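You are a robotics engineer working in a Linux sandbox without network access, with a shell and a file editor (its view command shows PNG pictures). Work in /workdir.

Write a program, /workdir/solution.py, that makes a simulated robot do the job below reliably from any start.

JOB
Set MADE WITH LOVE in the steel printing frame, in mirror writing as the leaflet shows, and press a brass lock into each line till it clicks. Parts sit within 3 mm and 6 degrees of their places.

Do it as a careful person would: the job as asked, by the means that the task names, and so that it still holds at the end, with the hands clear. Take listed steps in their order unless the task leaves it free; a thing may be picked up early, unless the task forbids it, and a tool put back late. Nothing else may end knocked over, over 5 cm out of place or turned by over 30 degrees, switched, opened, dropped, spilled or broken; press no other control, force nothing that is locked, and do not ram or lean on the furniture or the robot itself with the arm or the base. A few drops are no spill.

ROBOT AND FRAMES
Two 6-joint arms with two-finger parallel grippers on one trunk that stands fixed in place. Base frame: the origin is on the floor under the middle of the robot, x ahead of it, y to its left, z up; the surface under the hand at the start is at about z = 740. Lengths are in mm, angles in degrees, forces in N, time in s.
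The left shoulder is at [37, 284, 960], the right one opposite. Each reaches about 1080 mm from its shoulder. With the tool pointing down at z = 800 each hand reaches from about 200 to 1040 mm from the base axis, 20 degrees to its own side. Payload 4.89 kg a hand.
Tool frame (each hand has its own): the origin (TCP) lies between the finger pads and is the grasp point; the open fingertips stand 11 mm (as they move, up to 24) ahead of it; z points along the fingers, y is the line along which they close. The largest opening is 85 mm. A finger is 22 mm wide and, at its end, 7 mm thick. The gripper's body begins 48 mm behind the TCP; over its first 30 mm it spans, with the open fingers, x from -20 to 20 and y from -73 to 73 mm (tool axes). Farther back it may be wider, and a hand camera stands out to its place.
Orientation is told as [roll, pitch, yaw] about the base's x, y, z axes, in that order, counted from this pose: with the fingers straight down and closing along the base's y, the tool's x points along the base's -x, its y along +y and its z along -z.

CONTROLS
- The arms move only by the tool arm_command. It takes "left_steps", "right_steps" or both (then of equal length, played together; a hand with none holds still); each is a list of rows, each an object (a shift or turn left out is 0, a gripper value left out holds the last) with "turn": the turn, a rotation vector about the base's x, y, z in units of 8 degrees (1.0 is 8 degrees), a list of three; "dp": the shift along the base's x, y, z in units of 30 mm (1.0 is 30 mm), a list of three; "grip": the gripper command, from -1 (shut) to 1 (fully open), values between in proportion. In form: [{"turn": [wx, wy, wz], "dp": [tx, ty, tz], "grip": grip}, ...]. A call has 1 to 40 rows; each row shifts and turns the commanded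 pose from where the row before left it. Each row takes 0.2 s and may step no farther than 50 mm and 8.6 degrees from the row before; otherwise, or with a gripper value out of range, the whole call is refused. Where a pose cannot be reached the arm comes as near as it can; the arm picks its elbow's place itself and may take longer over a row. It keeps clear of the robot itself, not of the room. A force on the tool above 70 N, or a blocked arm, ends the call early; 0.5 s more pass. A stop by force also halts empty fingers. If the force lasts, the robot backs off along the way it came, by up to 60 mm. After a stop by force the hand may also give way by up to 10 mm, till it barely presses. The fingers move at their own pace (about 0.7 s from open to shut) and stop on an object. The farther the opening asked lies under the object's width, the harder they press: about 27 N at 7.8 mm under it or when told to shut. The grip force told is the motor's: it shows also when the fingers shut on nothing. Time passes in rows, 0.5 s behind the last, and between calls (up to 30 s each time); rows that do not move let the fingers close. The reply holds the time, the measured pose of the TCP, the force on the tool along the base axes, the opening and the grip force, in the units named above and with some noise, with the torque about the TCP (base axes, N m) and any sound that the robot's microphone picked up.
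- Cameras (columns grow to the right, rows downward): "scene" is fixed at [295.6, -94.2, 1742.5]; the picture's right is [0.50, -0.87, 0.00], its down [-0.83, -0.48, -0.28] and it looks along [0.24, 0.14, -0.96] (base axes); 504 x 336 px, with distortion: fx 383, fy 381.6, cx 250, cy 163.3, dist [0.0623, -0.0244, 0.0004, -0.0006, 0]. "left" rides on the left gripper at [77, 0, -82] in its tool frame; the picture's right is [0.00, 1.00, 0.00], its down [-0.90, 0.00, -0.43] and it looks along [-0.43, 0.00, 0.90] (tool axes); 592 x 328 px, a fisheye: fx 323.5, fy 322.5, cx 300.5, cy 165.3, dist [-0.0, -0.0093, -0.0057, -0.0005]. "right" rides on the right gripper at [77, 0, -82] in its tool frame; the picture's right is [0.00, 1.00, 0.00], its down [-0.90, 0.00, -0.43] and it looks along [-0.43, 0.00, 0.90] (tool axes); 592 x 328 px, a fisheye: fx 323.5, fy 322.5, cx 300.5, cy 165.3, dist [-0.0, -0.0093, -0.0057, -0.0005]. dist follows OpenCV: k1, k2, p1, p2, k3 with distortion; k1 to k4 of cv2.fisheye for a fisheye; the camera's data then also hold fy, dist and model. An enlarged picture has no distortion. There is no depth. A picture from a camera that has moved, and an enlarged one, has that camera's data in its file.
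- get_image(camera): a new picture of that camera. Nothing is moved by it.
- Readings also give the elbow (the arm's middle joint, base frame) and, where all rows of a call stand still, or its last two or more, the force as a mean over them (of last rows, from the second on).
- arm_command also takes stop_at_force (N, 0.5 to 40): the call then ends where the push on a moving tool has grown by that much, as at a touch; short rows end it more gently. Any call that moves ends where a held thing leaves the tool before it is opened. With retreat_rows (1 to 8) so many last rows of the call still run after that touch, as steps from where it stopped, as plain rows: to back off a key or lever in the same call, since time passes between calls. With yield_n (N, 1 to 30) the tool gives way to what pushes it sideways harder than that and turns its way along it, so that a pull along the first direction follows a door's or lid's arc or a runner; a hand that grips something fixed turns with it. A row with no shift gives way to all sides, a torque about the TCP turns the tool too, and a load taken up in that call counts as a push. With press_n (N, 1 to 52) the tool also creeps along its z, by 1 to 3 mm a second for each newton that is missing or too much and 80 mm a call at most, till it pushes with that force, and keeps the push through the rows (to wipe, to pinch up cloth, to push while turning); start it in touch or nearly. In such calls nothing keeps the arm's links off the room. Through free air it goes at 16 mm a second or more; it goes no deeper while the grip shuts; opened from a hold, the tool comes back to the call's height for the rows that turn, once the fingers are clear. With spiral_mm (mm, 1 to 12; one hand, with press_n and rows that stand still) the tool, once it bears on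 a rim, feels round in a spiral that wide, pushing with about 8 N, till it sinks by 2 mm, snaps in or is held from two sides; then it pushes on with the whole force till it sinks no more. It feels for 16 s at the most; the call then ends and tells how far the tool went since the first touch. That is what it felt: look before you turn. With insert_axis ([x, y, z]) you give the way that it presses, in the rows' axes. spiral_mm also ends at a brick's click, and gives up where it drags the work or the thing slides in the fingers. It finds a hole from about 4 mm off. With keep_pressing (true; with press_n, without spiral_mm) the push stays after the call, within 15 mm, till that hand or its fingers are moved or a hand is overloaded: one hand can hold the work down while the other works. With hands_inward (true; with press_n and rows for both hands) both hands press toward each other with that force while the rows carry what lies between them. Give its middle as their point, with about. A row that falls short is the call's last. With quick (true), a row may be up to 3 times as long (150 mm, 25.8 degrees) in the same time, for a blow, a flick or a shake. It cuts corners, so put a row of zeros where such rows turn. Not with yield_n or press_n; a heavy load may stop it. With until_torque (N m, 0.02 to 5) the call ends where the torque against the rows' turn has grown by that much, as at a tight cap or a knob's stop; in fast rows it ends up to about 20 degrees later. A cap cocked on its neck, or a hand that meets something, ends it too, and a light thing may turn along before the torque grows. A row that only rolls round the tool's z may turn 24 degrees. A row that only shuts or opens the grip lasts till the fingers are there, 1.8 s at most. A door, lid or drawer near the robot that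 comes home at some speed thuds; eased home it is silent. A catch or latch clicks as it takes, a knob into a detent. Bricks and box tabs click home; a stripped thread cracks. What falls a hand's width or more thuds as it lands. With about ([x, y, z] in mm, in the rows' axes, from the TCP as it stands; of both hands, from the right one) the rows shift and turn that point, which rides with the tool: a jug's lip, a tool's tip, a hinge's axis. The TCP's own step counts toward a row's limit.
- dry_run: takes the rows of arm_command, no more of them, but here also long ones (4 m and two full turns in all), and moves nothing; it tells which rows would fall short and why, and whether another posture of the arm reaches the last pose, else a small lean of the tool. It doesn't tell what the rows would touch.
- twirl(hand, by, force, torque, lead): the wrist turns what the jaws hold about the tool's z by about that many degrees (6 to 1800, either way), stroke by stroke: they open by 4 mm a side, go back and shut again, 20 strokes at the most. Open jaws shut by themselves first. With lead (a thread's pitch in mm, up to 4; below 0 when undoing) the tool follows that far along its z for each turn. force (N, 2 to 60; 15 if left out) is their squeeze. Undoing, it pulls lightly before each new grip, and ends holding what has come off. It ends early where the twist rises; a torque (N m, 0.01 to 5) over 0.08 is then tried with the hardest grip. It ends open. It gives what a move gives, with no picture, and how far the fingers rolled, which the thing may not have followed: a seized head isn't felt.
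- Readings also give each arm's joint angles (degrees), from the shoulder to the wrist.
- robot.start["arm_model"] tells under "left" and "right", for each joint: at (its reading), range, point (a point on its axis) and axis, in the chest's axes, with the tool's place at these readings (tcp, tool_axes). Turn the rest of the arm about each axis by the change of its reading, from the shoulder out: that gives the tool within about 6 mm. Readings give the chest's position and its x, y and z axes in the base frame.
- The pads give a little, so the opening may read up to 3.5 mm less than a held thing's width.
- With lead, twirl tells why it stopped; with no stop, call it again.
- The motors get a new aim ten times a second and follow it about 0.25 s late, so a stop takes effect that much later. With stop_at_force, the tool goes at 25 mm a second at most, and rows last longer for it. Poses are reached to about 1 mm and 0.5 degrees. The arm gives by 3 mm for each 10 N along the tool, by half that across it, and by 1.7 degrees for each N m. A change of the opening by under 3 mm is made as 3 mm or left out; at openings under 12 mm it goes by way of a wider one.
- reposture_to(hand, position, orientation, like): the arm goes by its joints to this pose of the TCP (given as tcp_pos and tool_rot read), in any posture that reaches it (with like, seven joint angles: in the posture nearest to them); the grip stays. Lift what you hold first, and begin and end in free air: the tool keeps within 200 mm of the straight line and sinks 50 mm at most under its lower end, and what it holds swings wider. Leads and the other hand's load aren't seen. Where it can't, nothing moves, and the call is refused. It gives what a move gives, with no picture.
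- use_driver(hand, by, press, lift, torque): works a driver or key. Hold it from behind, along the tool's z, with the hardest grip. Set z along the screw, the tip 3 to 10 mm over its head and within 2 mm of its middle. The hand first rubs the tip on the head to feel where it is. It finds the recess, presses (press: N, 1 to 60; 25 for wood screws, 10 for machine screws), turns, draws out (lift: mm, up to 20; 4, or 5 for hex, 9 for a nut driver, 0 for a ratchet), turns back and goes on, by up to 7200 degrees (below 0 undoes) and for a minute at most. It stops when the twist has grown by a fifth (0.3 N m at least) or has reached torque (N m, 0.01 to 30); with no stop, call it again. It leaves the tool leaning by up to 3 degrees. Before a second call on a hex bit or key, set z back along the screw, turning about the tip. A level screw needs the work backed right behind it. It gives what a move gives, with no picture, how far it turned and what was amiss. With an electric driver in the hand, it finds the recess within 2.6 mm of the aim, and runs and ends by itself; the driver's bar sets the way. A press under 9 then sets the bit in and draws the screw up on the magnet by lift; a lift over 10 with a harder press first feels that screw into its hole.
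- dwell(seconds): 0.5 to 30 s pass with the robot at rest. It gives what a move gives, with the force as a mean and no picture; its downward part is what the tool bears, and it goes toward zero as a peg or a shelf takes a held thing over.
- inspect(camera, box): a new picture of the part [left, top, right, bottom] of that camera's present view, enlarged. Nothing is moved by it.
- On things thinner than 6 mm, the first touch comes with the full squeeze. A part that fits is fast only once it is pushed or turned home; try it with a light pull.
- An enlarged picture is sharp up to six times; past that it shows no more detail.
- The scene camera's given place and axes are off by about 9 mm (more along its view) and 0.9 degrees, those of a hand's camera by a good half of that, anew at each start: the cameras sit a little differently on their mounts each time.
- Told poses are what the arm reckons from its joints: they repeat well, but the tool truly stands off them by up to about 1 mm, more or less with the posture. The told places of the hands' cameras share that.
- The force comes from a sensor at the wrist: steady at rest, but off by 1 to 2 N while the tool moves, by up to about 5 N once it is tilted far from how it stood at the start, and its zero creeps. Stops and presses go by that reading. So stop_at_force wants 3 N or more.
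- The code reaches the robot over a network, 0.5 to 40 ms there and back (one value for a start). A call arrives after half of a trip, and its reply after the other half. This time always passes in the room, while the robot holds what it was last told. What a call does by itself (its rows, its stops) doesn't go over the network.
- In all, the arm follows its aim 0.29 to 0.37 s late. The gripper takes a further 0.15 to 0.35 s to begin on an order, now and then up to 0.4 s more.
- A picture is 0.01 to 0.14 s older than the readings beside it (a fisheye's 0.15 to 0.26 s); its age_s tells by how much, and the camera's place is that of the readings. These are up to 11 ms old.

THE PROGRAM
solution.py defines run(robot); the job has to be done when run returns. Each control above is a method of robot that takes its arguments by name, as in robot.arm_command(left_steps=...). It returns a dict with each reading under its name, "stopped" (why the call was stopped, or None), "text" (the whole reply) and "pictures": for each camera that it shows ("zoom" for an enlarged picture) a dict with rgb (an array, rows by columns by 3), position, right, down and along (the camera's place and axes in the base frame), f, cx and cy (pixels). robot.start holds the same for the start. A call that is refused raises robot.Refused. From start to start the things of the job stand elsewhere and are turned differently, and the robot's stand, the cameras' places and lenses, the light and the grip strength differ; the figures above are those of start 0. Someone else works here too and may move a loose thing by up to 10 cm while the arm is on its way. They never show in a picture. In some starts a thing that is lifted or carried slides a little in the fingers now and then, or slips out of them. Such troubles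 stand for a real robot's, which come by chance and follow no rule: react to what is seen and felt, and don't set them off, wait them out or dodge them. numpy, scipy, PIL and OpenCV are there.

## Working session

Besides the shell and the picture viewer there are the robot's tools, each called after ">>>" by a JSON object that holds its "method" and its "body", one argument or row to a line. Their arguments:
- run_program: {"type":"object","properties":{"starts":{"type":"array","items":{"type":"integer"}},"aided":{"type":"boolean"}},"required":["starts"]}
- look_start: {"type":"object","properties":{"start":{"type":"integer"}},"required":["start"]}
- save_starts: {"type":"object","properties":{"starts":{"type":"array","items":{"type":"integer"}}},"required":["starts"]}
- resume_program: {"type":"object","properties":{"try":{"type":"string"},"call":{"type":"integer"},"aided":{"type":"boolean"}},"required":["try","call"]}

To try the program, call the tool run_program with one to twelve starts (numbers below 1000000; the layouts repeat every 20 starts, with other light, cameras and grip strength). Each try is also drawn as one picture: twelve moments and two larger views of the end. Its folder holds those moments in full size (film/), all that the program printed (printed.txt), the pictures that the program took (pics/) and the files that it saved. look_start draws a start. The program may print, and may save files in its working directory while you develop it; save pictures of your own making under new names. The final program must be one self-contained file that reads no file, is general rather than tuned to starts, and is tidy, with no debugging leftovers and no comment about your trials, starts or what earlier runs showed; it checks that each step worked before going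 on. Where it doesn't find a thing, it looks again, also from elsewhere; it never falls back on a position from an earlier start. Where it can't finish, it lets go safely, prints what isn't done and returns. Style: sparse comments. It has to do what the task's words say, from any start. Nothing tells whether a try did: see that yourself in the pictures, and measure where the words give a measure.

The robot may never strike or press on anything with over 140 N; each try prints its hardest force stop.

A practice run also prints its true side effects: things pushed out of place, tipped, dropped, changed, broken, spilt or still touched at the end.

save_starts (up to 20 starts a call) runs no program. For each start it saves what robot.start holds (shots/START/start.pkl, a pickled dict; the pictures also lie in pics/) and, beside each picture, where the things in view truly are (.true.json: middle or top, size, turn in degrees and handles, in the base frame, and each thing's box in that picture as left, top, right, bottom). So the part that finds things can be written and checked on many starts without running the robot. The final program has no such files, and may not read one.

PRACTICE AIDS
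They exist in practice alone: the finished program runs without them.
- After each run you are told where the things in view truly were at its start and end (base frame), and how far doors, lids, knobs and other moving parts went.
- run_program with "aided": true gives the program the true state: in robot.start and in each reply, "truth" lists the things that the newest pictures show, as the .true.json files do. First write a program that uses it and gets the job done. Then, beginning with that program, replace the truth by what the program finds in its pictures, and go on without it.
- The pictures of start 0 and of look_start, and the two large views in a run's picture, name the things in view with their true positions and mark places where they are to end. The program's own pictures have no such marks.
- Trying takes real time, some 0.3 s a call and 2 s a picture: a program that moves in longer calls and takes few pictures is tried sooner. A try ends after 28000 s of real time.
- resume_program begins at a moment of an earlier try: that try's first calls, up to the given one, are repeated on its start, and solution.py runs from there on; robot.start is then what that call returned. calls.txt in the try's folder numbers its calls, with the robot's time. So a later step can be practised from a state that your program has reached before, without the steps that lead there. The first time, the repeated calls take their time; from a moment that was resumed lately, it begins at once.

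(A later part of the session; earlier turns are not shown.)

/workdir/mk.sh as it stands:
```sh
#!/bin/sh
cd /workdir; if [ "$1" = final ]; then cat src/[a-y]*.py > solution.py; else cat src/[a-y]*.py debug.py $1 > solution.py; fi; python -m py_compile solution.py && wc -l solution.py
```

```bash
cd /workdir && sed -n 1,330p src/e_job.py
```

```text
# ---------------------------------------------------------------- looking about

def line_slots(row):
    edge = LINE_START
    for name in [*LINES[row], LOCK]:
        half = SHAPES[name].half
        yield Fit(name, Pose([edge - half[0], (1 - row) * PITCH, FLOOR - FRAME_TOP + half[2]], np.eye(3)))
        edge -= 2 * half[0]


ROWS = [list(line_slots(row)) for row in range(len(LINES))]
LETTER_SLOTS = [slot for row in ROWS for slot in row[:-1]]
SLOTS = LETTER_SLOTS + [row[-1] for row in ROWS]
CLEAR = 780.0


def yaw_of(tool):
    return heading(tool.R[:, 1]) - 90


def lean_of(tool):
    return angle(tool.R[:, 2], -Z)


class Bench:
    """What is known of the table, and the hands' ways of getting about and looking at it."""

    def __init__(self, robot):
        self.hands = [Hand(robot, side) for side in HANDS]
        self.hand = self.frame = self.leaflet = self.uneven = None
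        self.levels, self.parts, self.filled, self.surveys = {}, [], [], 0

    def seated(self):
        return [Fit(slot.name, self.frame @ slot.pose) for slot in self.filled]

    def boxes(self, but=None):
        return [fit.box for fit in self.parts + self.seated() if fit is not but]

    def frame_box(self):
        return Box(self.frame @ Pose([-55, 0, -7.5], np.eye(3)), [70, 68, 7.5])

    def obstacles(self, but=None):
        return self.boxes(but) + [box for box in (self.frame and self.frame_box(), self.leaflet) if box]

    def travel(self, hand, target):
        if self.hand not in (None, hand):
            self.park(self.hand)
        self.hand = hand
        hand.travel(target, [ground(CLEAR), *self.obstacles()])

    def park(self, hand):
        aside = 300 + (max(0, hand.sign * self.frame.p[1]) if self.frame else 0)
        hand.travel(Pose([350, hand.sign * aside, 1060], DOWN), [ground(CLEAR), *self.obstacles()])
        next(other for other in self.hands if other is not hand).arm.other_hand = hand.tool.p

    def hands_for(self, point):
        return sorted(self.hands, key=lambda hand: -hand.sign * (point[1] - self.frame([-55, 0, 0])[1]))

    def go_to_first(self, hand, poses):
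        """Goes to the first of these poses that is free and in reach."""
        gaps = clearance(poses, hand_outline(hand.opening), [ground(CLEAR), *self.obstacles()])
        pose = next((pose for pose, gap in zip(poses, gaps) if gap > 8 and hand.arm.reaches(pose)), None)
        if pose:
            self.travel(hand, pose)
        return pose is not None

    def overview(self):
        views, shift = [], 25 * (self.surveys % 3)
        self.surveys += 1
        for hand in self.hands:
            hand.grip(85)
            own = []
            for x, y, pitch in ((330, 250, 0), (470, 250, 0), (590, 330, -8), (590, 120, -8)):
                R = turn(Y * pitch) @ DOWN
                self.travel(hand, Pose([x - shift, hand.sign * (y - shift) + 20, 1130] - R @ hand.camera.mount.p, R))
                own.append(hand.view())
            if hand.side not in self.levels:
                hand.camera.balance(own)
            views += own
        return views

    def sight(self, hand, middle=None, yaw=0):
        """Looks at the arrows from right above, turned about as given, and notes the frame's pose; tells how many show."""
        middle, count = self.frame(ARROW.mean(0)) if middle is None else middle, 0
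        for distance, pitch, swing in ((175, 13, 0), (215, 2, 0), (240, 24, 30), (240, 8, -60)):
            poses = [hand.aimed(middle, distance, yaw + swing + more, pitch, up=0.2) for more in (0, 15, -15, 40, -40)]
            if self.go_to_first(hand, poses):
                view = hand.view(middle, 66 + abs(swing) / 2)
                found = sight_frame(view, self.levels.get(hand.side, FRAME_TOP))
                if found:
                    self.frame = found[0]
                    return 3
                if self.frame and arrows_in_place(view, self.frame) > 1:
                    count = 2
        return count

    def calibrate(self, hand):
        middle, sights = self.frame(ARROW.mean(0)), []
        for distance, yaw, pitch, right in ((300, 0, 20, 0), (230, -70, 0, 0), (230, 0, 5, 0.42), (230, 0, 5, -0.42),
                                            (230, 70, 0, 0), (190, 0, 28, 0), (230, 35, 12, 0.3), (230, -35, 12, -0.3)):
            poses = [hand.aimed(middle, distance, yaw, pitch - less, right) for less in (0, 8, 16, 24, 32)]
            if len(sights) < 6 and self.go_to_first(hand, poses):
                view = hand.view(middle, 72)
                found = sight_frame(view)
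                sights += [(view, *found)] if found else []
        frame, error = calibrate(hand.camera, sights) if len(sights) >= 4 else (None, np.inf)
        if error > 0.6:
            raise Trouble(f"the {hand.side} camera could not be set by the frame's arrows")
        self.frame, self.levels[hand.side] = frame, frame.p[2]

    def survey(self):
        """Finds the frame, the leaflet and all loose parts; what is still in its place isn't examined again."""
        views = self.overview()
        self.leaflet = self.leaflet or find_leaflet(views)
        spots = ([self.frame(ARROW.mean(0))] if self.frame else []) + arrow_rows(views)[:3]
        arrows = next(filter(None, (self.sight(self.hand, spot) for spot in spots)), 0)
        if not arrows:
            raise Trouble("the frame was not found")
        for hand in self.hands[::-1]:
            if hand.side not in self.levels:
                self.calibrate(hand)
        self.leaflet = find_leaflet(views) or self.leaflet
        solid, self.uneven = top_maps(views, self.leaflet)
        self.parts = [part for part in self.parts if solid[footprints([part.box.corners], 0) > 0].mean() > 0.45]
        if arrows == 3:
            solid *= 1 - footprints(self.frame(ARROWS), 4)
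        things = np.array([self.frame.p, *blobs(solid)])
        for hand in self.hands:
            hand.arm.low[1] = min(-460, things[:, 1].min() - 210)
            hand.arm.high[:2] = np.maximum(things[:, :2].max(0) + 210, 460)
        slot = self.open_slot()
        if self.surveys > 1 and slot and self.inspect_slot(self.hand, slot):
            self.parts = [part for part in self.parts if np.linalg.norm(part.pose.p - self.frame(slot.pose.p)) > 9]
            self.filled.append(slot)
        earlier = list(self.parts)
        if self.filled:
            self.search_type(self.hands_for(self.frame.p)[0])
        for _ in range(2):
            spots = blobs(solid * (1 - footprints([box.corners for box in self.boxes()], 7)))
            while spots:
                spots.sort(key=lambda p: np.linalg.norm(p - self.hand.tool.p) + 1000 * (self.hands_for(p)[0] is not self.hand))
                spot = spots.pop(0)
                if self.examine(spot) is None:
                    solid *= 1 - footprints([spot[None]], 14)
        # A lock's top looks like its foot. One that lies has most likely toppled outward off its pad.
        on_pads = [part.pose.p for part in self.parts if part.bottom > PAD_TOP - 4]
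        for part in self.parts:
            if part not in earlier and on_pads:
                neighbours = sorted(on_pads, key=lambda p: np.linalg.norm(p - part.pose.p))[:5]
                part.face(Z + 0.7 * unit(part.pose.p - np.mean(neighbours, 0)))

    def patch(self, view, point, but=None):
        return Patch(view, point, self.boxes(but), [self.frame_box()], self.seated())

    def look_down(self, hand):
        """Brings the camera over the lines."""
        middle = self.frame([-55, 0, 10])
        return self.go_to_first(hand, [hand.aimed(middle, 215, 0, pitch, up=0.2) for pitch in (12, 4, -4, -12)])

    def search_type(self, hand):
        """Looks for a part that has fallen onto the set letters or right beside them."""
        self.look_down(hand)
        view, found = hand.view(self.frame([-55, 0, 10]), 90), []
        for fit in self.seated():
            patch = self.patch(view, fit.pose.p + 18 * Z)
            blob = patch.blob()
            if blob is not None and blob.sum() > 170 * patch.SCALE ** 2:
                found.append((blob.sum(), patch.at(centroid(blob))))
        if found:
            self.examine(max(found, key=lambda entry: entry[0])[1])

    def examine(self, point, top=Z):
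        """Looks at a spot from side after side until it is clear what lies there, and notes it."""
        hand, patches, fits = self.hands_for(point)[0], [], []

        def worth(pose):
            toward = pose(hand.camera.mount.p) - point
            effort = 0.1 * (abs(wrap(yaw_of(pose) - yaw_of(hand.tool))) + abs(wrap(yaw_of(pose)))) + 0.3 * lean_of(pose)
            news = min([angle(toward, patch.eye - point) for patch in patches] + [45])
            lying = bool(fits) and fits[0].name != LOCK and fits[0].tilt > 45
            return news - effort - (0.8 * angle(toward, fits[0].pose.R[:, 2]) if lying else 0)

        for count in range(1, 6):
            poses = [hand.aimed(point, 215, yaw, pitch) for yaw in range(-160, 161, 20) for pitch in (0, -14, -28)]
            if not self.go_to_first(hand, sorted(poses, key=worth, reverse=True)):
                break
            patches = patches + [self.patch(hand.view(point, 36), point)]
            fits = recognise(patches, fits)
            if not fits or fits[0].support < 0.45:
                if count > 1:
                    break
                continue
            best, point = fits[0], fits[0].pose.p
            lead = min([fit.cost for fit in fits[1:]] + [np.inf]) - best.cost
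            best.sure = best.read and best.support > 0.7 and lead > 20
            if best.sure and (count > 1 or (best.tilt < 5 and best.name != LOCK)):
                break
        if not fits or fits[0].support < 0.55 or fits[0].cost > 330:
            return None
        if any(np.linalg.norm(fits[0].pose.p - fit.pose.p) < 9 for fit in self.parts + self.seated()):
            return None
        fits[0].face(top)
        self.parts.append(fits[0])
        return fits[0]

    def open_slot(self):
        return next((slot for slot in SLOTS if slot not in self.filled), None)

    def sits(self, patch, slot):
        """Whether this picture shows the right part in the slot."""
        goal = self.frame @ slot.pose
        fit = Fit(slot.name, goal).refine([patch], (2.5, 1.7, 1.2, 1), held_to(goal, [0.05, 0.05, 5, 3, 3, 0.05]))
        face = patch.project(fit.pose(fit.shape.half * (0.5 * CORNERS * [1, 1, 0] + Z)))
        covered = sample(patch.brass if slot.name == LOCK else patch.solid, face).mean()
        return fit.support > 0.5 and covered > 0.3 and fit.pose.near(goal, 2.8, 4)

    def inspect_slot(self, hand, slot):
        """Checks a slot from where the hand is, and before giving up from elsewhere."""
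        point = self.frame(slot.pose.p)
        for yaw, pitch in ((None, None), (0, 10), (70, 0), (-70, 18)):
            if yaw is None or self.go_to_first(hand, [hand.aimed(point, 190, yaw, pitch)]):
                if self.sits(Patch(hand.view(point, 36), point), slot):
                    return True
        return False


# ---------------------------------------------------------------- grasps

GRIP_HEIGHT = 11.5
FACE = np.array(list(itertools.product(np.linspace(-0.9, 0.9, 10), repeat=2)))


class Grasp:
    """The tool's pose in a part's axes, the width that it grips and how far it opens beforehand."""

    def __init__(self, pose, width, play, cost=0.0):
        self.pose, self.width, self.opening, self.cost = pose, width, width + play, cost + 300 / play

    def approach(self, part):
        """Poses of the tool: clear of everything, just short of the part, and around it."""
        tool = part.pose @ self.pose
        short = tool.shifted(-22 * tool.R[:, 2])
        gap = clearance([short], hand_outline(self.opening), [ground(max(CLEAR, part.box.corners[:, 2].max()))])[0]
        return short.shifted(Z * max(5, 10 - gap)), short, tool


def setting_grasps(shape):
    """Grasps from the inked side that leave the fingers above the frame and off the neighbour in the line."""
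    place = [-max(0, 13 - shape.half[0]), 0, GRIP_HEIGHT - shape.half[2] + tip_reach(24)]
    return [Grasp(Pose(place, turn(Z * yaw) @ DOWN), 24, play) for play in (15, 8) for yaw in (0, 180)]


def turning_grasps(part):
    """Grasps across any two faces and at any slant, from above."""
    grasps, half = [], part.shape.half
    for axis, side, slant in itertools.product(range(3), (1, -1), range(0, 360, 5)):
        y = side * np.eye(3)[axis]
        z = turn(y * slant) @ np.eye(3)[axis - 1]
        if angle(part.pose.R @ z, -Z) > 58:
            continue
        R, inked = np.c_[np.cross(y, z), y, z], axis == 2 and part.name != LOCK
        width, face = 2 * half[axis] + inked * RELIEF, np.insert(FACE, axis, 0, 1) * half @ R
        for depth, aside in itertools.product((2, -1, -4, -7), (0, -4, 4, -7, 7)):
            area = 4 * half.prod() / half[axis] * np.mean((np.abs(face[:, 0] - aside) < 11) & (face[:, 2] < depth))
            if area > 60:
                pose = Pose(R @ [aside, 0, depth - tip_reach(width)], R)
                grasps += [Grasp(pose, width, play, 5000 / area + abs(aside) + 40 * inked) for play in (15, 8, 6)]
    return grasps


def gaps_of(grasps, place, obstacles, level, backs=(0,)):
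    """The hand's clearance for each grasp of a part in this place."""
    gaps, sizes = np.zeros(len(grasps)), np.array([(grasp.opening, grasp.width) for grasp in grasps])
    for opening, width in np.unique(sizes, axis=0):
        chosen = np.flatnonzero((sizes == (opening, width)).all(1))
        tools = [place @ grasps[k].pose for k in chosen]
        gaps[chosen] = np.min([room([tool.shifted(-back * tool.R[:, 2]) for tool in tools], opening, width, obstacles, level)
                               for back in backs], 0)
    return gaps


def standing(shape, up):
    return Pose(Z * (TABLE - (shape.extremes @ up).min()), facing(up).T)


# ---------------------------------------------------------------- the job

PATIENCE = 14


class Job(Bench):
    def __init__(self, robot):
        super().__init__(robot)
        self.troubles = Trouble, robot.Refused
        self.clicked, self.failed_grasps, self.misses = [], [], 0

    def free_grasps(self, part, grasps):
        """Those of the grasps for which there is room; a tight fit, a low reach and a failure add to their cost."""
        near = [box for box in self.obstacles(part) if np.linalg.norm(box.pose.p - part.pose.p) < 220 + box.half.max()]
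        gaps = gaps_of(grasps, part.pose, near, TABLE if part.bottom < (TABLE + PAD_TOP) / 2 else PAD_TOP, (0, 22))
        for grasp, gap, over_pad in zip(grasps, gaps, gaps_of(grasps, part.pose, [], PAD_TOP)):
            grasp.cost += 8 * max(0, 3.5 - gap) + 3 * max(0, 1.5 - over_pad)
            for tool in self.failed_grasps:
                apart = tool.inverse() @ part.pose @ grasp.pose
                grasp.cost += 70 * (np.linalg.norm(apart.p) < 12 and angle(apart.R[:, 2], Z) < 22 and abs(apart.R[1, 1]) > 0.9)
        return list(itertools.compress(grasps, gaps > 1.2))

    def plan_setting(self, hand, part, slot):
        """A grasp with which the part can go straight into its slot; the part's axes are chosen to suit."""
        options, pose = [], part.pose
        for same in part.shape.same if part.tilt < 42 else []:
            part.pose = Pose(pose.p, pose.R @ same)
            for grasp in self.free_grasps(part, setting_grasps(part.shape)):
                there = self.frame @ slot.pose @ grasp.pose
                poses = [*grasp.approach(part), there]
                free = room([there], 32, 24, [self.leaflet] * bool(self.leaflet), TABLE)[0] > 2
                if free and grasp.cost < 140 and hand.arm.reaches(*poses):
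                    turning = abs(wrap(yaw_of(poses[0]))) + abs(wrap(yaw_of(there)))
                    options.append((grasp.cost + turning / 20, part.pose, grasp))
        _, part.pose, grasp = min(options, key=lambda option: option[0], default=(0, pose, None))
        return grasp

    def plan_putting(self, hand, shape, grasp, up, near, but=None):
        """The tool's pose for standing a held part on a free, plain spot with its axis `up` upward."""
        obstacles, uses = self.obstacles(but), [grasp.pose]
        if up[2] == 0:
            x, z = unit(1.2 * up - Z), -unit(up + 1.2 * Z)
            uses.append(Pose(-24 * z, np.c_[x, np.cross(z, x), z]))  # the grasp that will stand it up afterwards
```

```bash
cd /workdir && sed -n 331,640p src/e_job.py; cat debug.py inj.py sm.py
```

```text
        corners = np.vstack([box.corners for box in obstacles if box is not self.leaflet])
        low, high = corners[:, :2].min(0) - [30, 0], corners[:, :2].max(0)
        cost = 3000 * np.maximum(self.uneven - 0.012, 0) + np.linalg.norm(GRID - near[:2], axis=2) / 10
        cost[footprints([box.corners for box in obstacles], 46) > 0] = np.inf
        cost[((GRID < low) | (GRID > high)).any(2)] = np.inf
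        for _ in range(25):
            if not np.isfinite(cost.min()):
                break
            spot = np.r_[GRID[np.unravel_index(cost.argmin(), cost.shape)], 0]
            cost[np.linalg.norm(GRID - spot[:2], axis=2) < 30] = np.inf
            ways = [[Pose(spot, turn(Z * yaw)) @ standing(shape, up) @ use for use in uses] for yaw in range(0, 360, 20)]
            for tools in sorted(ways, key=lambda tools: sum(abs(wrap(yaw_of(tool))) for tool in tools)):
                if (clearance(tools, hand_outline(grasp.width + 15, grasp.width), obstacles).min() > 10
                        and hand.arm.reaches(*tools, *(tool.shifted(70 * Z) for tool in tools))):
                    return tools[0]
        return None

    def plan_turning(self, hand, part):
        """A grasp and a pose to put the part down in: upright if that can be done, else on a side."""
        grasps = self.free_grasps(part, turning_grasps(part))
        for ups in ([Z], [X, -X, Y, -Y]):
            options, tried = [], set()
            for up in ups:
                fitting = [grasp for grasp in grasps if angle(grasp.pose.R[:, 2], -up) < 58]
                for grasp, gap in zip(fitting, gaps_of(fitting, standing(part.shape, up), [], TABLE)):
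                    leans = lean_of(part.pose @ grasp.pose) ** 2 + angle(grasp.pose.R[:, 2], -up) ** 2
                    options += [(grasp.cost + leans / 60, up, grasp)] * int(gap > 2)
            for _, up, grasp in sorted(options, key=lambda option: option[0]):
                kind = (*up, *grasp.pose.R.ravel())
                if kind not in tried and hand.arm.reaches(*grasp.approach(part)):
                    there = self.plan_putting(hand, part.shape, grasp, up, part.pose.p, part)
                    if there:
                        return grasp, there
                tried.add(kind)
        return None

    def confirm(self, hand, part):
        """Looks once more at a part that is about to be grasped."""
        patch = self.patch(hand.view(part.pose.p, 36), part.pose.p, part)
        again = Fit(part.name, part.pose).refine([patch], (3, 2, 1.4, 1), held_to(part.pose, [0.3] * 6))
        if again.support < 0.5 or np.linalg.norm(np.cross(again.pose.p - part.pose.p, patch.pose.R[:, 2])) > 4:
            self.parts.remove(part)
            raise Trouble(f"the {part.name} is not where it was seen")
        part.refine([*part.patches, patch], (2, 1.4, 1), resting)
        if part.tilt < 4:
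            part.pose = Pose(part.pose.p, turn(np.degrees(np.cross(part.pose.R[:, 2], Z))) @ part.pose.R)

    def seize(self, hand, part, grasp):
        """Grips the part and lifts it with a light pull; tells whether it came up."""
        _, short, tool = grasp.approach(part)
        if not hand.feel(short, 6, 10):
            hand.feel(tool, 6, 4)
        self.failed_grasps.append(tool)
        if np.linalg.norm(hand.tool.p - tool.p) > 3:
            raise Trouble(f"the fingers met something on their way to the {part.name}")
        hand.grip(0)
        hand.held_width = grasp.width
        hand.load = Fit(part.name, Pose(hand.tool.local(part.pose.p) * [1, 0, 1], grasp.pose.R.T))
        if not hand.holds():
            raise Trouble(f"the {part.name} was not gripped squarely")
        if hand.feel(hand.tool.shifted(12 * Z), 9, 4):
            self.release(hand, 6)
            return False
        self.failed_grasps.pop()
        self.rise(hand)
        return True

    def pick(self, hand, part, grasp):
        hand.grip(grasp.opening)
        self.travel(hand, grasp.approach(part)[0])
        self.confirm(hand, part)
        self.parts.remove(part)
        if not self.seize(hand, part, grasp):
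            raise Trouble(f"the {part.name} does not come up")

    def rise(self, hand):
        outline = hand_outline(hand.opening) + ([hand.load.box.corners] if hand.load else [])
        gap = clearance([hand.tool], outline, [ground(CLEAR)])[0]
        if gap < 10:
            hand.go(hand.tool.shifted(Z * (12 - gap)), pace=15)

    def release(self, hand, play):
        if hand.shut:
            hand.grip(hand.opening + play)
        hand.load = None
        if lean_of(hand.tool) > 5 and hand.tool.p[2] < CLEAR + 30:
            hand.feel(hand.tool.shifted(-20 * hand.tool.R[:, 2]), 10, 5)
        self.rise(hand)

    def put_down(self, hand, tool):
        """Stands the held part on the table or a pad and looks at it."""
        outline = [*hand_outline(hand.opening), hand.load.box.corners]
        self.travel(hand, tool.shifted(Z * (12 - clearance([tool], outline, [ground(CLEAR)])[0])))
        if not (hand.feel(tool.shifted(18 * Z), 5, 10) or hand.feel(tool.shifted(-6 * Z), 5, 2)):
            raise Trouble("no ground was felt under the part")
        place = hand.tool @ hand.load.pose
        self.release(hand, 15)
        if self.examine(place.p, place.R[:, 2]) is None:
            raise Trouble("the part that was put down is not seen there")

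    def put_aside(self, hand):
        """Puts the held part down with that face below which is lowest now."""
        load = hand.load
        up = max([*np.eye(3), *-np.eye(3)], key=lambda axis: (hand.tool.R @ load.pose.R @ axis)[2])
        there = self.plan_putting(hand, load.shape, Grasp(load.pose.inverse(), hand.held_width, 15), up, hand.tool.p)
        if there:
            self.put_down(hand, there)
        else:
            hand.feel(hand.tool.shifted((TABLE - hand.tool.p[2]) * Z), 5, 3)
            self.release(hand, 8)
            raise Trouble(f"there is no free spot for the {load.name}")

    def shift(self, parts):
        """Moves the first of these parts that can be grasped, or else a neighbour, to a free spot and toward upright."""
        neighbours = [part for part in self.parts if part.name in (*"".join(LINES), LOCK) and part not in parts
                      and np.linalg.norm(part.pose.p - parts[0].pose.p) < 55]
        for part in parts + neighbours:
            for hand in self.hands_for(part.pose.p):
                plan = self.plan_turning(hand, part)
                if plan:
                    self.pick(hand, part, plan[0])
                    return self.put_down(hand, plan[1])
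        self.parts.remove(parts[0])
        raise Trouble(f"there is no room to grasp the {parts[0].name}")

    def measure_load(self, hand):
        """Corrects the held part's pose in the fingers from a picture."""
        load = hand.load
        point = hand.tool(load.pose.p)
        patch, fits = Patch(hand.view(point, 34), point), []
        for shift, slant in itertools.product(([0, 0, 0], [0, 0, -5], [4, 0, -2], [-4, 0, -2]), (0, -12, 12)):
            seed = patch.view.tool @ load.pose @ Pose(shift, turn(Y * slant))
            fits.append(Fit(load.name, seed).refine([patch], (3, 2, 1.4, 1, 1), held_to(seed, [0.1, 0.5, 0.25, 9, 0.1, 9])))
            if fits[0].support > 0.8:
                break
        best = max(fits, key=lambda fit: fit.support + 0.05 * (fit is fits[0]))
        if best.support > 0.55:
            seen = patch.view.tool.inverse() @ best.pose
            slant = rotvec(load.pose.R.T @ seen.R)[1]
            load.pose = Pose(seen.p, load.pose.R @ turn(Y * slant * (abs(slant) > 3.5)))

    def set_in(self, hand, slot):
        """Lowers the held part into its line and slides it up to the one before."""
        if not self.sight(hand, yaw=yaw_of(self.frame @ slot.pose @ hand.load.pose.inverse())):
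            raise Trouble("the frame is not where it was seen")
        goal, rim = self.frame @ slot.pose, FRAME_TOP - FLOOR

        def tool_at(*offset):
            return goal.shifted(goal.R @ offset) @ hand.load.pose.inverse()

        def offset():
            return goal.local(hand.tool(hand.load.pose.p))

        def slide():
            for _ in range(2):
                hand.feel(hand.tool.shifted(goal.R[:, 0] * (3 - offset()[0])), 4, 0.8)
                if offset()[0] > -1.5:
                    break

        for aside in (0, 0, 0.9, -0.9, 1.8, -1.8):
            if aside == 0:
                self.travel(hand, tool_at(-4.5, 0, 46))
                self.measure_load(hand)
                if lean_of(tool_at(0, 0, 0)) > 20 or room([tool_at(0, 0, 0)], 24, 24, [], FRAME_TOP)[0] < -1:
                    raise Trouble(f"the {slot.name} has shifted too far in the fingers")
                hand.go(tool_at(-4.5, 0, 34), pace=10)
            if hand.feel(tool_at(-4.5, aside, rim + 4), 5, 5) and offset()[2] > rim + 6:
                raise Trouble(f"something is in the way of the {slot.name}")
            if slot.name == LOCK:
                slide()
            hand.feel(tool_at(offset()[0], aside, -6), 10, 1.8)
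            if offset()[2] < 4.5:
                break
            hand.go(tool_at(-4.5, aside, rim + 9), pace=6)
        else:
            raise Trouble(f"the {slot.name} does not enter its line")
        if slot.name == LOCK:
            hand.play([{}] * 8, press_n=22)
        else:
            slide()
        self.release(hand, 8)

    def fill(self, slot):
        """One step toward filling the slot: its part is set, or a part is moved so that it can be."""
        goal = self.frame @ slot.pose
        way = [CORNERS * (slot.shape.half + [6, 14, 25]) + [-7, 0, 25]]
        blocking = [part for part in self.parts if clearance([goal], way, [part.box])[0] < 0]
        parts = [part for part in self.parts if part.name == slot.name and part.read]
        parts.sort(key=lambda part: (part.bottom < FRAME_TOP - 3, not part.sure, part.tilt))
        for part in parts:
            for hand in self.hands_for(part.pose.p):
                grasp = all(other is part for other in blocking) and self.plan_setting(hand, part, slot)
                if grasp:
                    self.pick(hand, part, grasp)
                    self.set_in(hand, slot)
                    if not self.inspect_slot(hand, slot):
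                        raise Trouble(f"the {slot.name} does not sit in its place")
                    self.misses = 0
                    return self.filled.append(slot)
        if not parts and slot.name != LOCK:
            lying = [part for part in self.parts if part.name != LOCK and part.tilt > 45]
            doubtful = [part for part in lying if not part.sure or self.misses > 1]
            parts = sorted(doubtful, key=lambda part: abs(part.shape.half[0] - slot.shape.half[0]) + 9 * part.sure)
        if not blocking and not parts:
            self.misses += 1
            self.parts = self.parts if self.misses % 2 else []
            raise Trouble(f"no {slot.name} was found")
        self.shift(blocking or parts)

    def secure(self, slot):
        """Presses a lock till it clicks. One that won't, and isn't fast either, is on its head and is taken out."""
        hand, lock = self.hand, Fit(LOCK, self.frame @ slot.pose)
        grasp = min(setting_grasps(lock.shape)[2:], key=lambda grasp: abs(wrap(yaw_of(lock.pose @ grasp.pose))))
        if not any(hand.clicked for hand in self.hands):
            top = lock.pose @ Pose([-5.5, 0, lock.shape.half[2] + tip_reach(0)], grasp.pose.R)
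            hand.grip(0)
            self.travel(hand, top.shifted(30 * Z))
            hand.feel(top.shifted(-3 * Z), 5, 2.5)
            for force in (30, 45):
                if not hand.clicked and abs(hand.tool.p[2] - top.p[2]) < 4:
                    hand.play([{}] * 8, press_n=force)
            self.rise(hand)
        if not any(hand.clicked for hand in self.hands):
            hand.grip(grasp.opening)
            self.travel(hand, grasp.approach(lock)[0])
            self.filled.remove(slot)
            if self.seize(hand, lock, grasp):
                hand.load.face(hand.tool.R.T @ -Z)
                return self.put_aside(hand)
            self.filled.append(slot)
        self.clicked.append(slot)
        for hand in self.hands:
            hand.clicked = False

    def amiss(self):
        """The filled slots that don't look right."""
        if not self.sight(self.hand):
            raise Trouble("the frame is not where it was seen")
        self.look_down(self.hand)
        return [slot for slot in self.filled if not self.inspect_slot(self.hand, slot)]

    def step(self):
        loose = [slot for slot in self.filled if slot.name == LOCK and slot not in self.clicked]
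        if loose:
            return self.secure(loose[0])
        if len(self.filled) == len(LETTER_SLOTS) and not self.clicked:
            wrong = self.amiss()
            for row in ROWS:
                spoilt = list(itertools.dropwhile(lambda slot: slot not in wrong, row))
                self.filled = [slot for slot in self.filled if slot not in spoilt]
            if wrong:
                raise Trouble(f"the {wrong[0].name} has left its place")
        self.fill(self.open_slot())

    def let_go(self):
        """Puts down what the working hand still holds and lifts it clear."""
        hand = self.hand
        if hand and hand.holds():
            self.rise(hand)
            self.put_aside(hand)
        elif hand:
            self.release(hand, 8)

    def work(self):
        idle, most, lost = 0, 0, True
        while len(self.clicked) < len(ROWS) and idle < PATIENCE:
            try:
                if lost:
                    self.let_go()
                    for hand in self.hands if self.hand is None else []:
                        self.park(hand)
                    self.survey()
                    lost = False
                self.step()
            except self.troubles as trouble:
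                print(f"Looking again: {trouble}.")
                lost = True
            progress = len(self.filled) + len(self.clicked)
            idle, most = (0, progress) if progress > most else (idle + 1, most)

    def finish(self):
        """Lets go, checks the frame, clears the hands, and tells what isn't done."""
        def check():
            for slot in self.amiss() if self.filled else []:
                self.filled.remove(slot)

        for action in (self.let_go, check, *[partial(self.park, hand) for hand in self.hands]):
            try:
                action()
            except self.troubles as trouble:
                print(f"While finishing: {trouble}.")
        return [f"the {slot.name} of {word}" for word, row in zip(LINES, ROWS) for slot in row
                if slot not in self.filled or (slot.name == LOCK and slot not in self.clicked)]


def run(robot):
    job = Job(robot)
    try:
        job.work()
    finally:
        missing = job.finish()
        print(f"Not done: {', '.join(missing)}." if missing else "MADE WITH LOVE is set and locked.")


import pickle, time, traceback
np.set_printoptions(precision=1, suppress=True, linewidth=200)
LOG = open('log.txt', 'w'); VIEWS = []; CALLS = [0]; JOB = []
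def say(*a):
    print(f'[{CALLS[0]}]', *a, file=LOG, flush=True)
def show(x):
    if isinstance(x, Fit): return f'<{x.name} {x.pose.p} y{heading(x.pose.R[:,0]):.1f} T{x.tilt:.0f} c{x.cost:.0f} s{x.support:.2f} n{len(x.patches)}>'
    if isinstance(x, Pose): return f'({x.p} y{heading(x.R[:,0]):.1f} L{min(lean_of(x),180-lean_of(x)):.1f})'
    if isinstance(x, Grasp): return f'G({x.pose.p} z{x.pose.R[:,2]} w{x.width} o{x.opening} c{x.cost:.0f})'
    if isinstance(x, Hand): return x.side
    if isinstance(x, (tuple, list)): return ' '.join(map(show, x))
    return '' if isinstance(x, (Job, Patch)) else str(x)
def trace(cls, name, after=None):
    f = getattr(cls, name)
    def g(*a, **k):
        t = time.process_time()
        try: r = f(*a, **k)
        except Trouble as e:
            say(name, show(a), 'TROUBLE', e); raise
        say(name, show(a), '->', show(r), after(*a) if after else '', f'{time.process_time()-t:.1f}s' if time.process_time()-t > 1.5 else '')
        return r
    setattr(cls, name, g)
st = lambda h, *a: f"| {h.tool.p} F{h.state[h.side+'_force']} w{h.opening} g{h.state[h.side+'_grip_force']} {h.state.get('heard','')} {(h.state['stopped'] or '')[:70]}"
for n in ('examine', 'plan_setting', 'plan_turning', 'pick', 'put_down', 'set_in', 'secure', 'inspect_slot', 'let_go', 'step', 'amiss'): trace(Job, n)
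trace(Job, 'sight', lambda j, *a: show(j.frame) if j.frame else '')
trace(Job, 'calibrate', lambda j, h: show(j.frame) + str((h.camera.told.inverse() @ h.camera.mount).p))
trace(Job, 'survey', lambda j: ''.join(p.name[0] for p in j.parts) + ' ' + str(j.leaflet and (j.leaflet.pose.p, j.leaflet.half)))
trace(Job, 'measure_load', lambda j, h: f'{h.load.pose.p} {rotvec(h.load.pose.R @ DOWN)}')
trace(Hand, 'feel', st); trace(Hand, 'grip', st)
_play = Hand.play
def play(self, rows, **k):
    r = _play(self, rows, **k)
    if 'press_n' in k or self.state.get('heard') or (r and 'stop_at_force' not in k): say('play', k, st(self), self.state['text'].split('\n')[0][:150] if r else '')
    return r
Hand.play = play
_refine = Fit.refine
def refine(self, patches, reaches, pull=None):
    before = self.pose; _refine(self, patches, reaches, pull)
    if pull not in (None, resting):
        d = before.inverse() @ self.pose; say('   fit', self.name, d.p, rotvec(d.R), f's{self.support:.2f} c{self.cost:.0f}')
        VIEWS.append((CALLS[0], self.name, before, self.pose, patches[0].view, patches[0].at(np.full(2, 89.5))))
    return self
Fit.refine = refine
class Spy:
    def __init__(self, robot): self.robot, self.start, self.Refused, self.truth = robot, robot.start, robot.Refused, {}
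    def __getattr__(self, n):
        def f(**k):
            CALLS[0] += 1
            r = getattr(self.robot, n)(**k)
            return r
        return f
_init = Job.__init__
def init(self, robot): _init(self, robot); JOB.append(self)
Job.__init__ = init
_view = Hand.view; SHOTS = []
def view(self, point=None, radius=None):
    v = _view(self, point, radius); SHOTS.append(dict(v.lens, call=CALLS[0], hand=self.side, tcp=self.tool.p, Rt=self.tool.R, width=self.opening, point=point, radius=radius, rgb=None)); return v
Hand.view = view
_run = run
def run(robot):
    try: _run(Spy(robot))
    finally:
        j = JOB[0]
        if 'truth' in robot.start:
            hand = j.hands[0]; j.go_to_first(hand, [hand.aimed(j.frame([-55, 0, 0]), 300, 0, 15)])
            T = robot.get_image(camera='left')['truth']
            F = [t for t in T if 'frame' in t['name']][0]; F = Pose(F['centre'], turn(Z * F['yaw'])) @ Pose([55, 0, 8], np.eye(3))
            for t in T:
                if 'frame' not in t['name']: say('TRUE', t['name'], F.local(t['centre']), round(wrap(t['yaw'] - heading(F.R[:, 0]))), t['tilt'])
        pickle.dump(dict(shots=SHOTS, cams={h.side: dict(lens=h.camera.lens, told=(h.camera.told.p, h.camera.told.R), mount=(h.camera.mount.p, h.camera.mount.R), cast=h.camera.cast) for h in j.hands},
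                         fits=[(c, n, (a.p, a.R), (b.p, b.R), p) for c, n, a, b, v, p in VIEWS]), open('log.pkl', 'wb'))

_set_in = Job.set_in; DROPS = {}
def set_in(self, hand, slot):
    if not DROPS:
        DROPS['rng'] = rng = np.random.default_rng(int(hand.robot.start['pictures']['scene']['rgb'].sum()))
        DROPS['at'] = [SLOTS[k] for k in rng.choice(np.arange(3, 15), 5, replace=False)]
    rng = DROPS['rng']
    if slot in DROPS['at']:
        DROPS['at'].remove(slot)
        there = (self.frame @ slot.pose).shifted(Z * rng.uniform(46, 80)); there.p[:2] = self.frame([rng.uniform(-110, 15), rng.uniform(-50, 50), 0])[:2]
        self.travel(hand, there @ hand.load.pose.inverse()); hand.grip(45); hand.grip(0)
        T = hand.robot.get_image(camera=hand.side).get('truth', []); SHOTS.append(dict(call=CALLS[0], point=None))
        say('DROP', slot.name, self.frame.local(there.p), [(t['name'][6:8], self.frame.local(t['centre']).round().tolist(), t['tilt']) for t in T if 'frame' not in t['name'] and np.linalg.norm(np.array(t['centre']) - there.p) < 150 and not any(np.linalg.norm(f.pose.p - t['centre']) < 6 for f in self.parts + self.seated())])
        raise Trouble('injected')
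    return _set_in(self, hand, slot)
Job.set_in = set_in
import sys,glob,re,os
for d in sorted(glob.glob(f'runs/{sys.argv[1]}_start*'),key=lambda d:int(d.split('start')[1])):
    L=open(d+'/log.txt').read().split('\n') if os.path.exists(d+'/log.txt') else []
    calls=open(d+'/calls.txt').read().strip().split('\n')[-1]
    tr=[re.sub(r'\] (\w+) .*TROUBLE',r']',l) for l in L if 'TROUBLE' in l and re.match(r'\[\d+\] (step|let_go|survey)',l)]
    n=lambda k:sum(bool(re.search(k,l)) for l in L)
    print(d[5:],calls[:-12],'put',n(r'\] put_down'),'desc',n(r'feel.* (6|10) 1.8'),'press',n('press_n'),'|',' '.join(tr)[:400],'|',open(d+'/printed.txt').read().strip().split('\n')[-1][:150])
```

```bash
cd /workdir && ./mk.sh inj.py
```

```text
1641 solution.py
```

>>> {"method": "run_program", "body": {
  "starts": [82,89,71,72,73,74],
  "aided": true
}}

```text
start 82: the program ran to its end; ended at 1212 s after 823 calls; force stops 0; side effects: none; picture: runs/011_start82/film.png
truly, at the start (base frame, mm): steel printing frame middle [690.0, 140.0, 747.0], turned 0.0 degrees; letter m block middle [514.0, -173.0, 760.0], turned -59.0 degrees; letter a block middle [602.0, 350.0, 760.0], turned -152.0 degrees; letter d block middle [764.0, 392.0, 760.0], turned -16.0 degrees; letter e block middle [520.0, 316.0, 760.0], turned 176.0 degrees; letter w block middle [731.0, 449.0, 760.0], turned 84.0 degrees; letter i block middle [544.0, -2.0, 760.0], turned 51.0 degrees; letter t block middle [624.0, 253.0, 760.0], turned 119.0 degrees; letter h block middle [703.0, 340.0, 760.0], turned 86.0 degrees; letter l block middle [624.0, -30.0, 760.0], turned 71.0 degrees; letter o block middle [688.0, 300.0, 760.0], turned 89.0 degrees; letter v block middle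 [501.0, -37.0, 760.0], turned 13.0 degrees; letter e block middle [544.0, -102.0, 760.0], turned -24.0 degrees; brass lock middle [508.0, 367.0, 757.0], turned -52.0 degrees; brass lock middle [638.0, 23.0, 753.0], turned 156.0 degrees; brass lock middle [699.0, -182.0, 757.0], turned 27.0 degrees
truly, at the end (base frame, mm): steel printing frame middle [691.0, 140.0, 747.0], turned 0.0 degrees; letter m block middle [730.0, 182.0, 758.0], turned 0.0 degrees; letter a block middle [705.0, 182.0, 758.0], turned 0.0 degrees; letter d block middle [684.0, 182.0, 758.0], turned 0.0 degrees; letter e block middle [666.0, 182.0, 758.0], turned 0.0 degrees; letter w block middle [727.0, 140.0, 758.0], turned 0.0 degrees; letter i block middle [706.0, 140.0, 758.0], turned 0.0 degrees; letter t block middle [690.0, 140.0, 758.0], turned 0.0 degrees; letter h block middle [668.0, 140.0, 758.0], turned 0.0 degrees; letter l block middle [734.0, 98.0, 758.0], turned 0.0 degrees; letter o block middle [712.0, 97.0, 758.0], turned 0.0 degrees; letter v block middle [686.0, 98.0, 758.0], turned 0.0 degrees; letter e block middle [665.0, 98.0, 758.0], turned -1.0 degrees; brass lock middle [647.0, 140.0, 756.0], turned 180.0 degrees; brass lock middle [647.0, 98.0, 756.0], turned -1.0 degrees; brass lock middle [647.0, 182.0, 756.0], turned -1.0 degrees
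Looking again: the W is not where it was seen.
Looking again: injected.
Looking again: injected.
Looking again: injected.
Looking again: the H has slipped out of the fingers.
Looking again: injected.
Looking again: injected.
MADE WITH LOVE is set and locked.

start 89: the program ran to its end; ended at 1335 s after 870 calls; force stops 0; side effects: none; picture: runs/011_start89/film.png
truly, at the start (base frame, mm): steel printing frame middle [530.0, 115.0, 747.0], turned -107.0 degrees; letter m block middle [632.0, -186.0, 760.0], turned 159.0 degrees; letter a block middle [732.0, 339.0, 760.0], turned 94.0 degrees; letter d block middle [637.0, 238.0, 752.0], turned -170.0 degrees; letter e block middle [469.0, 363.0, 760.0], turned -35.0 degrees; letter w block middle [704.0, 390.0, 760.0], turned 47.0 degrees; letter i block middle [609.0, -11.0, 760.0], turned 122.0 degrees; letter t block middle [618.0, 318.0, 760.0], turned 160.0 degrees; letter h block middle [498.0, 283.0, 760.0], turned 70.0 degrees; letter l block middle [456.0, -55.0, 760.0], turned -131.0 degrees; letter o block middle [571.0, 257.0, 760.0], turned 63.0 degrees; letter v block middle [590.0, -124.0, 760.0], turned -175.0 degrees; letter e block middle [523.0, -72.0, 760.0], turned 38.0 degrees; brass lock middle [555.0, 358.0, 757.0], turned -144.0 degrees; brass lock middle [438.0, -211.0, 753.0], turned -61.0 degrees; brass lock middle [681.0, -123.0, 757.0], turned -60.0 degrees
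truly, at the end (base frame, mm): steel printing frame middle [530.0, 113.0, 747.0], turned -107.0 degrees; letter m block middle [559.0, 64.0, 758.0], turned -107.0 degrees; letter a block middle [565.0, 87.0, 758.0], turned -107.0 degrees; letter d block middle [572.0, 107.0, 758.0], turned -107.0 degrees; letter e block middle [497.0, 150.0, 758.0], turned -107.0 degrees; letter w block middle [519.0, 78.0, 758.0], turned -107.0 degrees; letter i block middle [525.0, 98.0, 758.0], turned -107.0 degrees; letter t block middle [530.0, 114.0, 758.0], turned -107.0 degrees; letter h block middle [537.0, 135.0, 758.0], turned 73.0 degrees; letter l block middle [477.0, 84.0, 758.0], turned -107.0 degrees; letter o block middle [483.0, 105.0, 758.0], turned 73.0 degrees; letter v block middle [491.0, 129.0, 758.0], turned -107.0 degrees; letter e block middle [578.0, 125.0, 758.0], turned -107.0 degrees; brass lock middle [583.0, 143.0, 756.0], turned -107.0 degrees; brass lock middle [502.0, 167.0, 756.0], turned -107.0 degrees; brass lock middle [543.0, 155.0, 756.0], turned 73.0 degrees
Looking again: injected.
Looking again: injected.
Looking again: injected.
Looking again: injected.
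Looking again: the lock has slipped out of the fingers.
Looking again: injected.
MADE WITH LOVE is set and locked.

start 71: the program ran to its end; ended at 1088 s after 730 calls; force stops 0; side effects: none; picture: runs/011_start71/film.png
truly, at the start (base frame, mm): steel printing frame middle [532.0, 124.0, 747.0], turned -59.0 degrees; letter m block middle [474.0, -152.0, 760.0], turned 178.0 degrees; letter a block middle [653.0, 311.0, 760.0], turned -42.0 degrees; letter d block middle [684.0, 489.0, 760.0], turned 59.0 degrees; letter e block middle [703.0, 351.0, 760.0], turned 124.0 degrees; letter w block middle [463.0, 315.0, 760.0], turned 99.0 degrees; letter i block middle [428.0, -56.0, 752.0], turned -92.0 degrees; letter t block middle [485.0, 476.0, 760.0], turned 103.0 degrees; letter h block middle [640.0, 469.0, 760.0], turned 27.0 degrees; letter l block middle [670.0, -149.0, 760.0], turned 118.0 degrees; letter o block middle [516.0, 319.0, 760.0], turned 95.0 degrees; letter v block middle [483.0, -232.0, 760.0], turned 67.0 degrees; letter e block middle [684.0, -190.0, 760.0], turned -16.0 degrees; brass lock middle [687.0, 266.0, 757.0], turned 119.0 degrees; brass lock middle [511.0, -39.0, 757.0], turned -157.0 degrees; brass lock middle [721.0, -178.0, 757.0], turned -25.0 degrees
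truly, at the end (base frame, mm): steel printing frame middle [533.0, 123.0, 747.0], turned -59.0 degrees; letter m block middle [589.0, 112.0, 758.0], turned -59.0 degrees; letter a block middle [577.0, 132.0, 758.0], turned -59.0 degrees; letter d block middle [565.0, 150.0, 758.0], turned -59.0 degrees; letter e block middle [484.0, 123.0, 758.0], turned -59.0 degrees; letter w block middle [552.0, 92.0, 758.0], turned -59.0 degrees; letter i block middle [541.0, 110.0, 758.0], turned -59.0 degrees; letter t block middle [533.0, 124.0, 758.0], turned -59.0 degrees; letter h block middle [521.0, 142.0, 758.0], turned -59.0 degrees; letter l block middle [519.0, 64.0, 758.0], turned -59.0 degrees; letter o block middle [508.0, 83.0, 758.0], turned 121.0 degrees; letter v block middle [495.0, 105.0, 758.0], turned -59.0 degrees; letter e block middle [556.0, 167.0, 758.0], turned -59.0 degrees; brass lock middle [546.0, 182.0, 756.0], turned 122.0 degrees; brass lock middle [474.0, 139.0, 756.0], turned 121.0 degrees; brass lock middle [510.0, 160.0, 756.0], turned -59.0 degrees
Looking again: injected.
Looking again: injected.
Looking again: injected.
Looking again: injected.
Looking again: injected.
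MADE WITH LOVE is set and locked.

start 72: the program ran to its end; ended at 1002 s after 581 calls; force stops 0; side effects: none; picture: runs/011_start72/film.png
truly, at the start (base frame, mm): steel printing frame middle [652.0, 107.0, 747.0], turned -88.0 degrees; letter m block middle [754.0, -64.0, 760.0], turned 85.0 degrees; letter a block middle [569.0, 306.0, 760.0], turned -115.0 degrees; letter d block middle [721.0, 441.0, 760.0], turned 108.0 degrees; letter e block middle [722.0, 267.0, 760.0], turned 179.0 degrees; letter w block middle [514.0, 281.0, 760.0], turned 60.0 degrees; letter i block middle [581.0, -153.0, 760.0], turned -134.0 degrees; letter t block middle [706.0, 486.0, 760.0], turned 106.0 degrees; letter h block middle [705.0, 310.0, 760.0], turned -6.0 degrees; letter l block middle [473.0, -88.0, 748.0], turned -165.0 degrees; letter o block middle [620.0, 403.0, 760.0], turned -99.0 degrees; letter v block middle [591.0, 1.0, 760.0], turned 81.0 degrees; letter e block middle [619.0, -102.0, 760.0], turned -157.0 degrees; brass lock middle [578.0, 248.0, 757.0], turned 7.0 degrees; brass lock middle [541.0, -220.0, 757.0], turned 55.0 degrees; brass lock middle [509.0, -156.0, 757.0], turned 130.0 degrees
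truly, at the end (base frame, mm): steel printing frame middle [652.0, 106.0, 747.0], turned -88.0 degrees; letter m block middle [695.0, 69.0, 758.0], turned -88.0 degrees; letter a block middle [694.0, 93.0, 758.0], turned -88.0 degrees; letter d block middle [694.0, 114.0, 758.0], turned -88.0 degrees; letter e block middle [692.0, 133.0, 758.0], turned -88.0 degrees; letter w block middle [653.0, 70.0, 758.0], turned -88.0 degrees; letter i block middle [474.0, 61.0, 746.0], turned 0.0 degrees; letter t block middle [706.0, 486.0, 760.0], turned 106.0 degrees; letter h block middle [705.0, 310.0, 760.0], turned -6.0 degrees; letter l block middle [473.0, -88.0, 748.0], turned -165.0 degrees; letter o block middle [620.0, 403.0, 760.0], turned -99.0 degrees; letter v block middle [591.0, 1.0, 760.0], turned 81.0 degrees; letter e block middle [619.0, -102.0, 760.0], turned -157.0 degrees; brass lock middle [578.0, 248.0, 757.0], turned 7.0 degrees; brass lock middle [541.0, -220.0, 757.0], turned 55.0 degrees; brass lock middle [509.0, -156.0, 757.0], turned 130.0 degrees
Looking again: injected.
Looking again: injected.
Looking again: the I has slipped out of the fingers.
Not done: the lock of MADE, the I of WITH, the T of WITH, the H of WITH, the lock of WITH, the L of LOVE, the O of LOVE, the V of LOVE, the E of LOVE, the lock of LOVE.

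start 73: the program ran to its end; ended at 1693 s after 1137 calls; force stops 0; side effects: none; picture: runs/011_start73/film.png
truly, at the start (base frame, mm): steel printing frame middle [672.0, 127.0, 747.0], turned -147.0 degrees; letter m block middle [636.0, -233.0, 760.0], turned -79.0 degrees; letter a block middle [660.0, 340.0, 760.0], turned -77.0 degrees; letter d block middle [794.0, 481.0, 755.0], turned -88.0 degrees; letter e block middle [547.0, 334.0, 760.0], turned -79.0 degrees; letter w block middle [606.0, 324.0, 760.0], turned 33.0 degrees; letter i block middle [788.0, -153.0, 760.0], turned -159.0 degrees; letter t block middle [513.0, 372.0, 760.0], turned 9.0 degrees; letter h block middle [724.0, 391.0, 760.0], turned -75.0 degrees; letter l block middle [523.0, -146.0, 760.0], turned -96.0 degrees; letter o block middle [662.0, 487.0, 760.0], turned -33.0 degrees; letter v block middle [524.0, -193.0, 760.0], turned -174.0 degrees; letter e block middle [707.0, -88.0, 760.0], turned 103.0 degrees; brass lock middle [749.0, 319.0, 757.0], turned -14.0 degrees; brass lock middle [568.0, -83.0, 757.0], turned -105.0 degrees; brass lock middle [613.0, -30.0, 757.0], turned -53.0 degrees
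truly, at the end (base frame, mm): steel printing frame middle [671.0, 126.0, 747.0], turned -147.0 degrees; letter m block middle [661.0, 70.0, 758.0], turned -147.0 degrees; letter a block middle [681.0, 83.0, 758.0], turned -147.0 degrees; letter d block middle [699.0, 94.0, 758.0], turned -147.0 degrees; letter e block middle [715.0, 104.0, 758.0], turned -147.0 degrees; letter w block middle [640.0, 106.0, 758.0], turned -147.0 degrees; letter i block middle [658.0, 118.0, 758.0], turned -147.0 degrees; letter t block middle [671.0, 126.0, 758.0], turned -147.0 degrees; letter h block middle [690.0, 138.0, 758.0], turned 33.0 degrees; letter l block middle [612.0, 138.0, 758.0], turned -147.0 degrees; letter o block middle [630.0, 150.0, 758.0], turned 33.0 degrees; letter v block middle [652.0, 164.0, 758.0], turned -147.0 degrees; letter e block middle [669.0, 175.0, 758.0], turned -147.0 degrees; brass lock middle [685.0, 185.0, 756.0], turned 33.0 degrees; brass lock middle [708.0, 150.0, 756.0], turned 33.0 degrees; brass lock middle [730.0, 114.0, 756.0], turned 33.0 degrees
Looking again: the M has slipped out of the fingers.
Looking again: the W has slipped out of the fingers.
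Looking again: injected.
Looking again: injected.
Looking again: the O has slipped out of the fingers.
Looking again: injected.
Looking again: the lock has slipped out of the fingers.
Looking again: the lock has slipped out of the fingers.
Looking again: injected.
MADE WITH LOVE is set and locked.

start 74: the program ran to its end; ended at 853 s after 510 calls; force stops 0; side effects: none; picture: runs/011_start74/film.png
truly, at the start (base frame, mm): steel printing frame middle [637.0, 79.0, 747.0], turned 90.0 degrees; letter m block middle [563.0, -15.0, 752.0], turned 163.0 degrees; letter a block middle [437.0, 279.0, 755.0], turned 170.0 degrees; letter d block middle [515.0, 191.0, 760.0], turned 35.0 degrees; letter e block middle [569.0, 339.0, 760.0], turned -21.0 degrees; letter w block middle [626.0, 197.0, 760.0], turned 180.0 degrees; letter i block middle [484.0, -127.0, 760.0], turned 107.0 degrees; letter t block middle [643.0, 364.0, 760.0], turned 150.0 degrees; letter h block middle [743.0, 401.0, 756.0], turned -153.0 degrees; letter l block middle [469.0, -195.0, 760.0], turned 71.0 degrees; letter o block middle [610.0, 249.0, 760.0], turned -4.0 degrees; letter v block middle [702.0, -230.0, 760.0], turned 159.0 degrees; letter e block middle [694.0, -182.0, 760.0], turned -136.0 degrees; brass lock middle [720.0, 239.0, 757.0], turned 153.0 degrees; brass lock middle [583.0, -194.0, 757.0], turned -95.0 degrees; brass lock middle [607.0, -102.0, 757.0], turned -173.0 degrees
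truly, at the end (base frame, mm): steel printing frame middle [637.0, 79.0, 747.0], turned 90.0 degrees; letter m block middle [595.0, 118.0, 758.0], turned 90.0 degrees; letter a block middle [595.0, 94.0, 758.0], turned 90.0 degrees; letter d block middle [595.0, 73.0, 758.0], turned 90.0 degrees; letter e block middle [569.0, 339.0, 760.0], turned -21.0 degrees; letter w block middle [637.0, 116.0, 758.0], turned 90.0 degrees; letter i block middle [549.0, 223.0, 754.0], turned 145.0 degrees; letter t block middle [643.0, 364.0, 760.0], turned 150.0 degrees; letter h block middle [744.0, 401.0, 756.0], turned -153.0 degrees; letter l block middle [469.0, -195.0, 760.0], turned 71.0 degrees; letter o block middle [610.0, 249.0, 760.0], turned -4.0 degrees; letter v block middle [702.0, -230.0, 760.0], turned 159.0 degrees; letter e block middle [595.0, 54.0, 758.0], turned 90.0 degrees; brass lock middle [720.0, 239.0, 757.0], turned 153.0 degrees; brass lock middle [583.0, -194.0, 757.0], turned -95.0 degrees; brass lock middle [607.0, -102.0, 757.0], turned -173.0 degrees
Looking again: injected.
Not done: the lock of MADE, the I of WITH, the T of WITH, the H of WITH, the lock of WITH, the L of LOVE, the O of LOVE, the V of LOVE, the E of LOVE, the lock of LOVE.
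```

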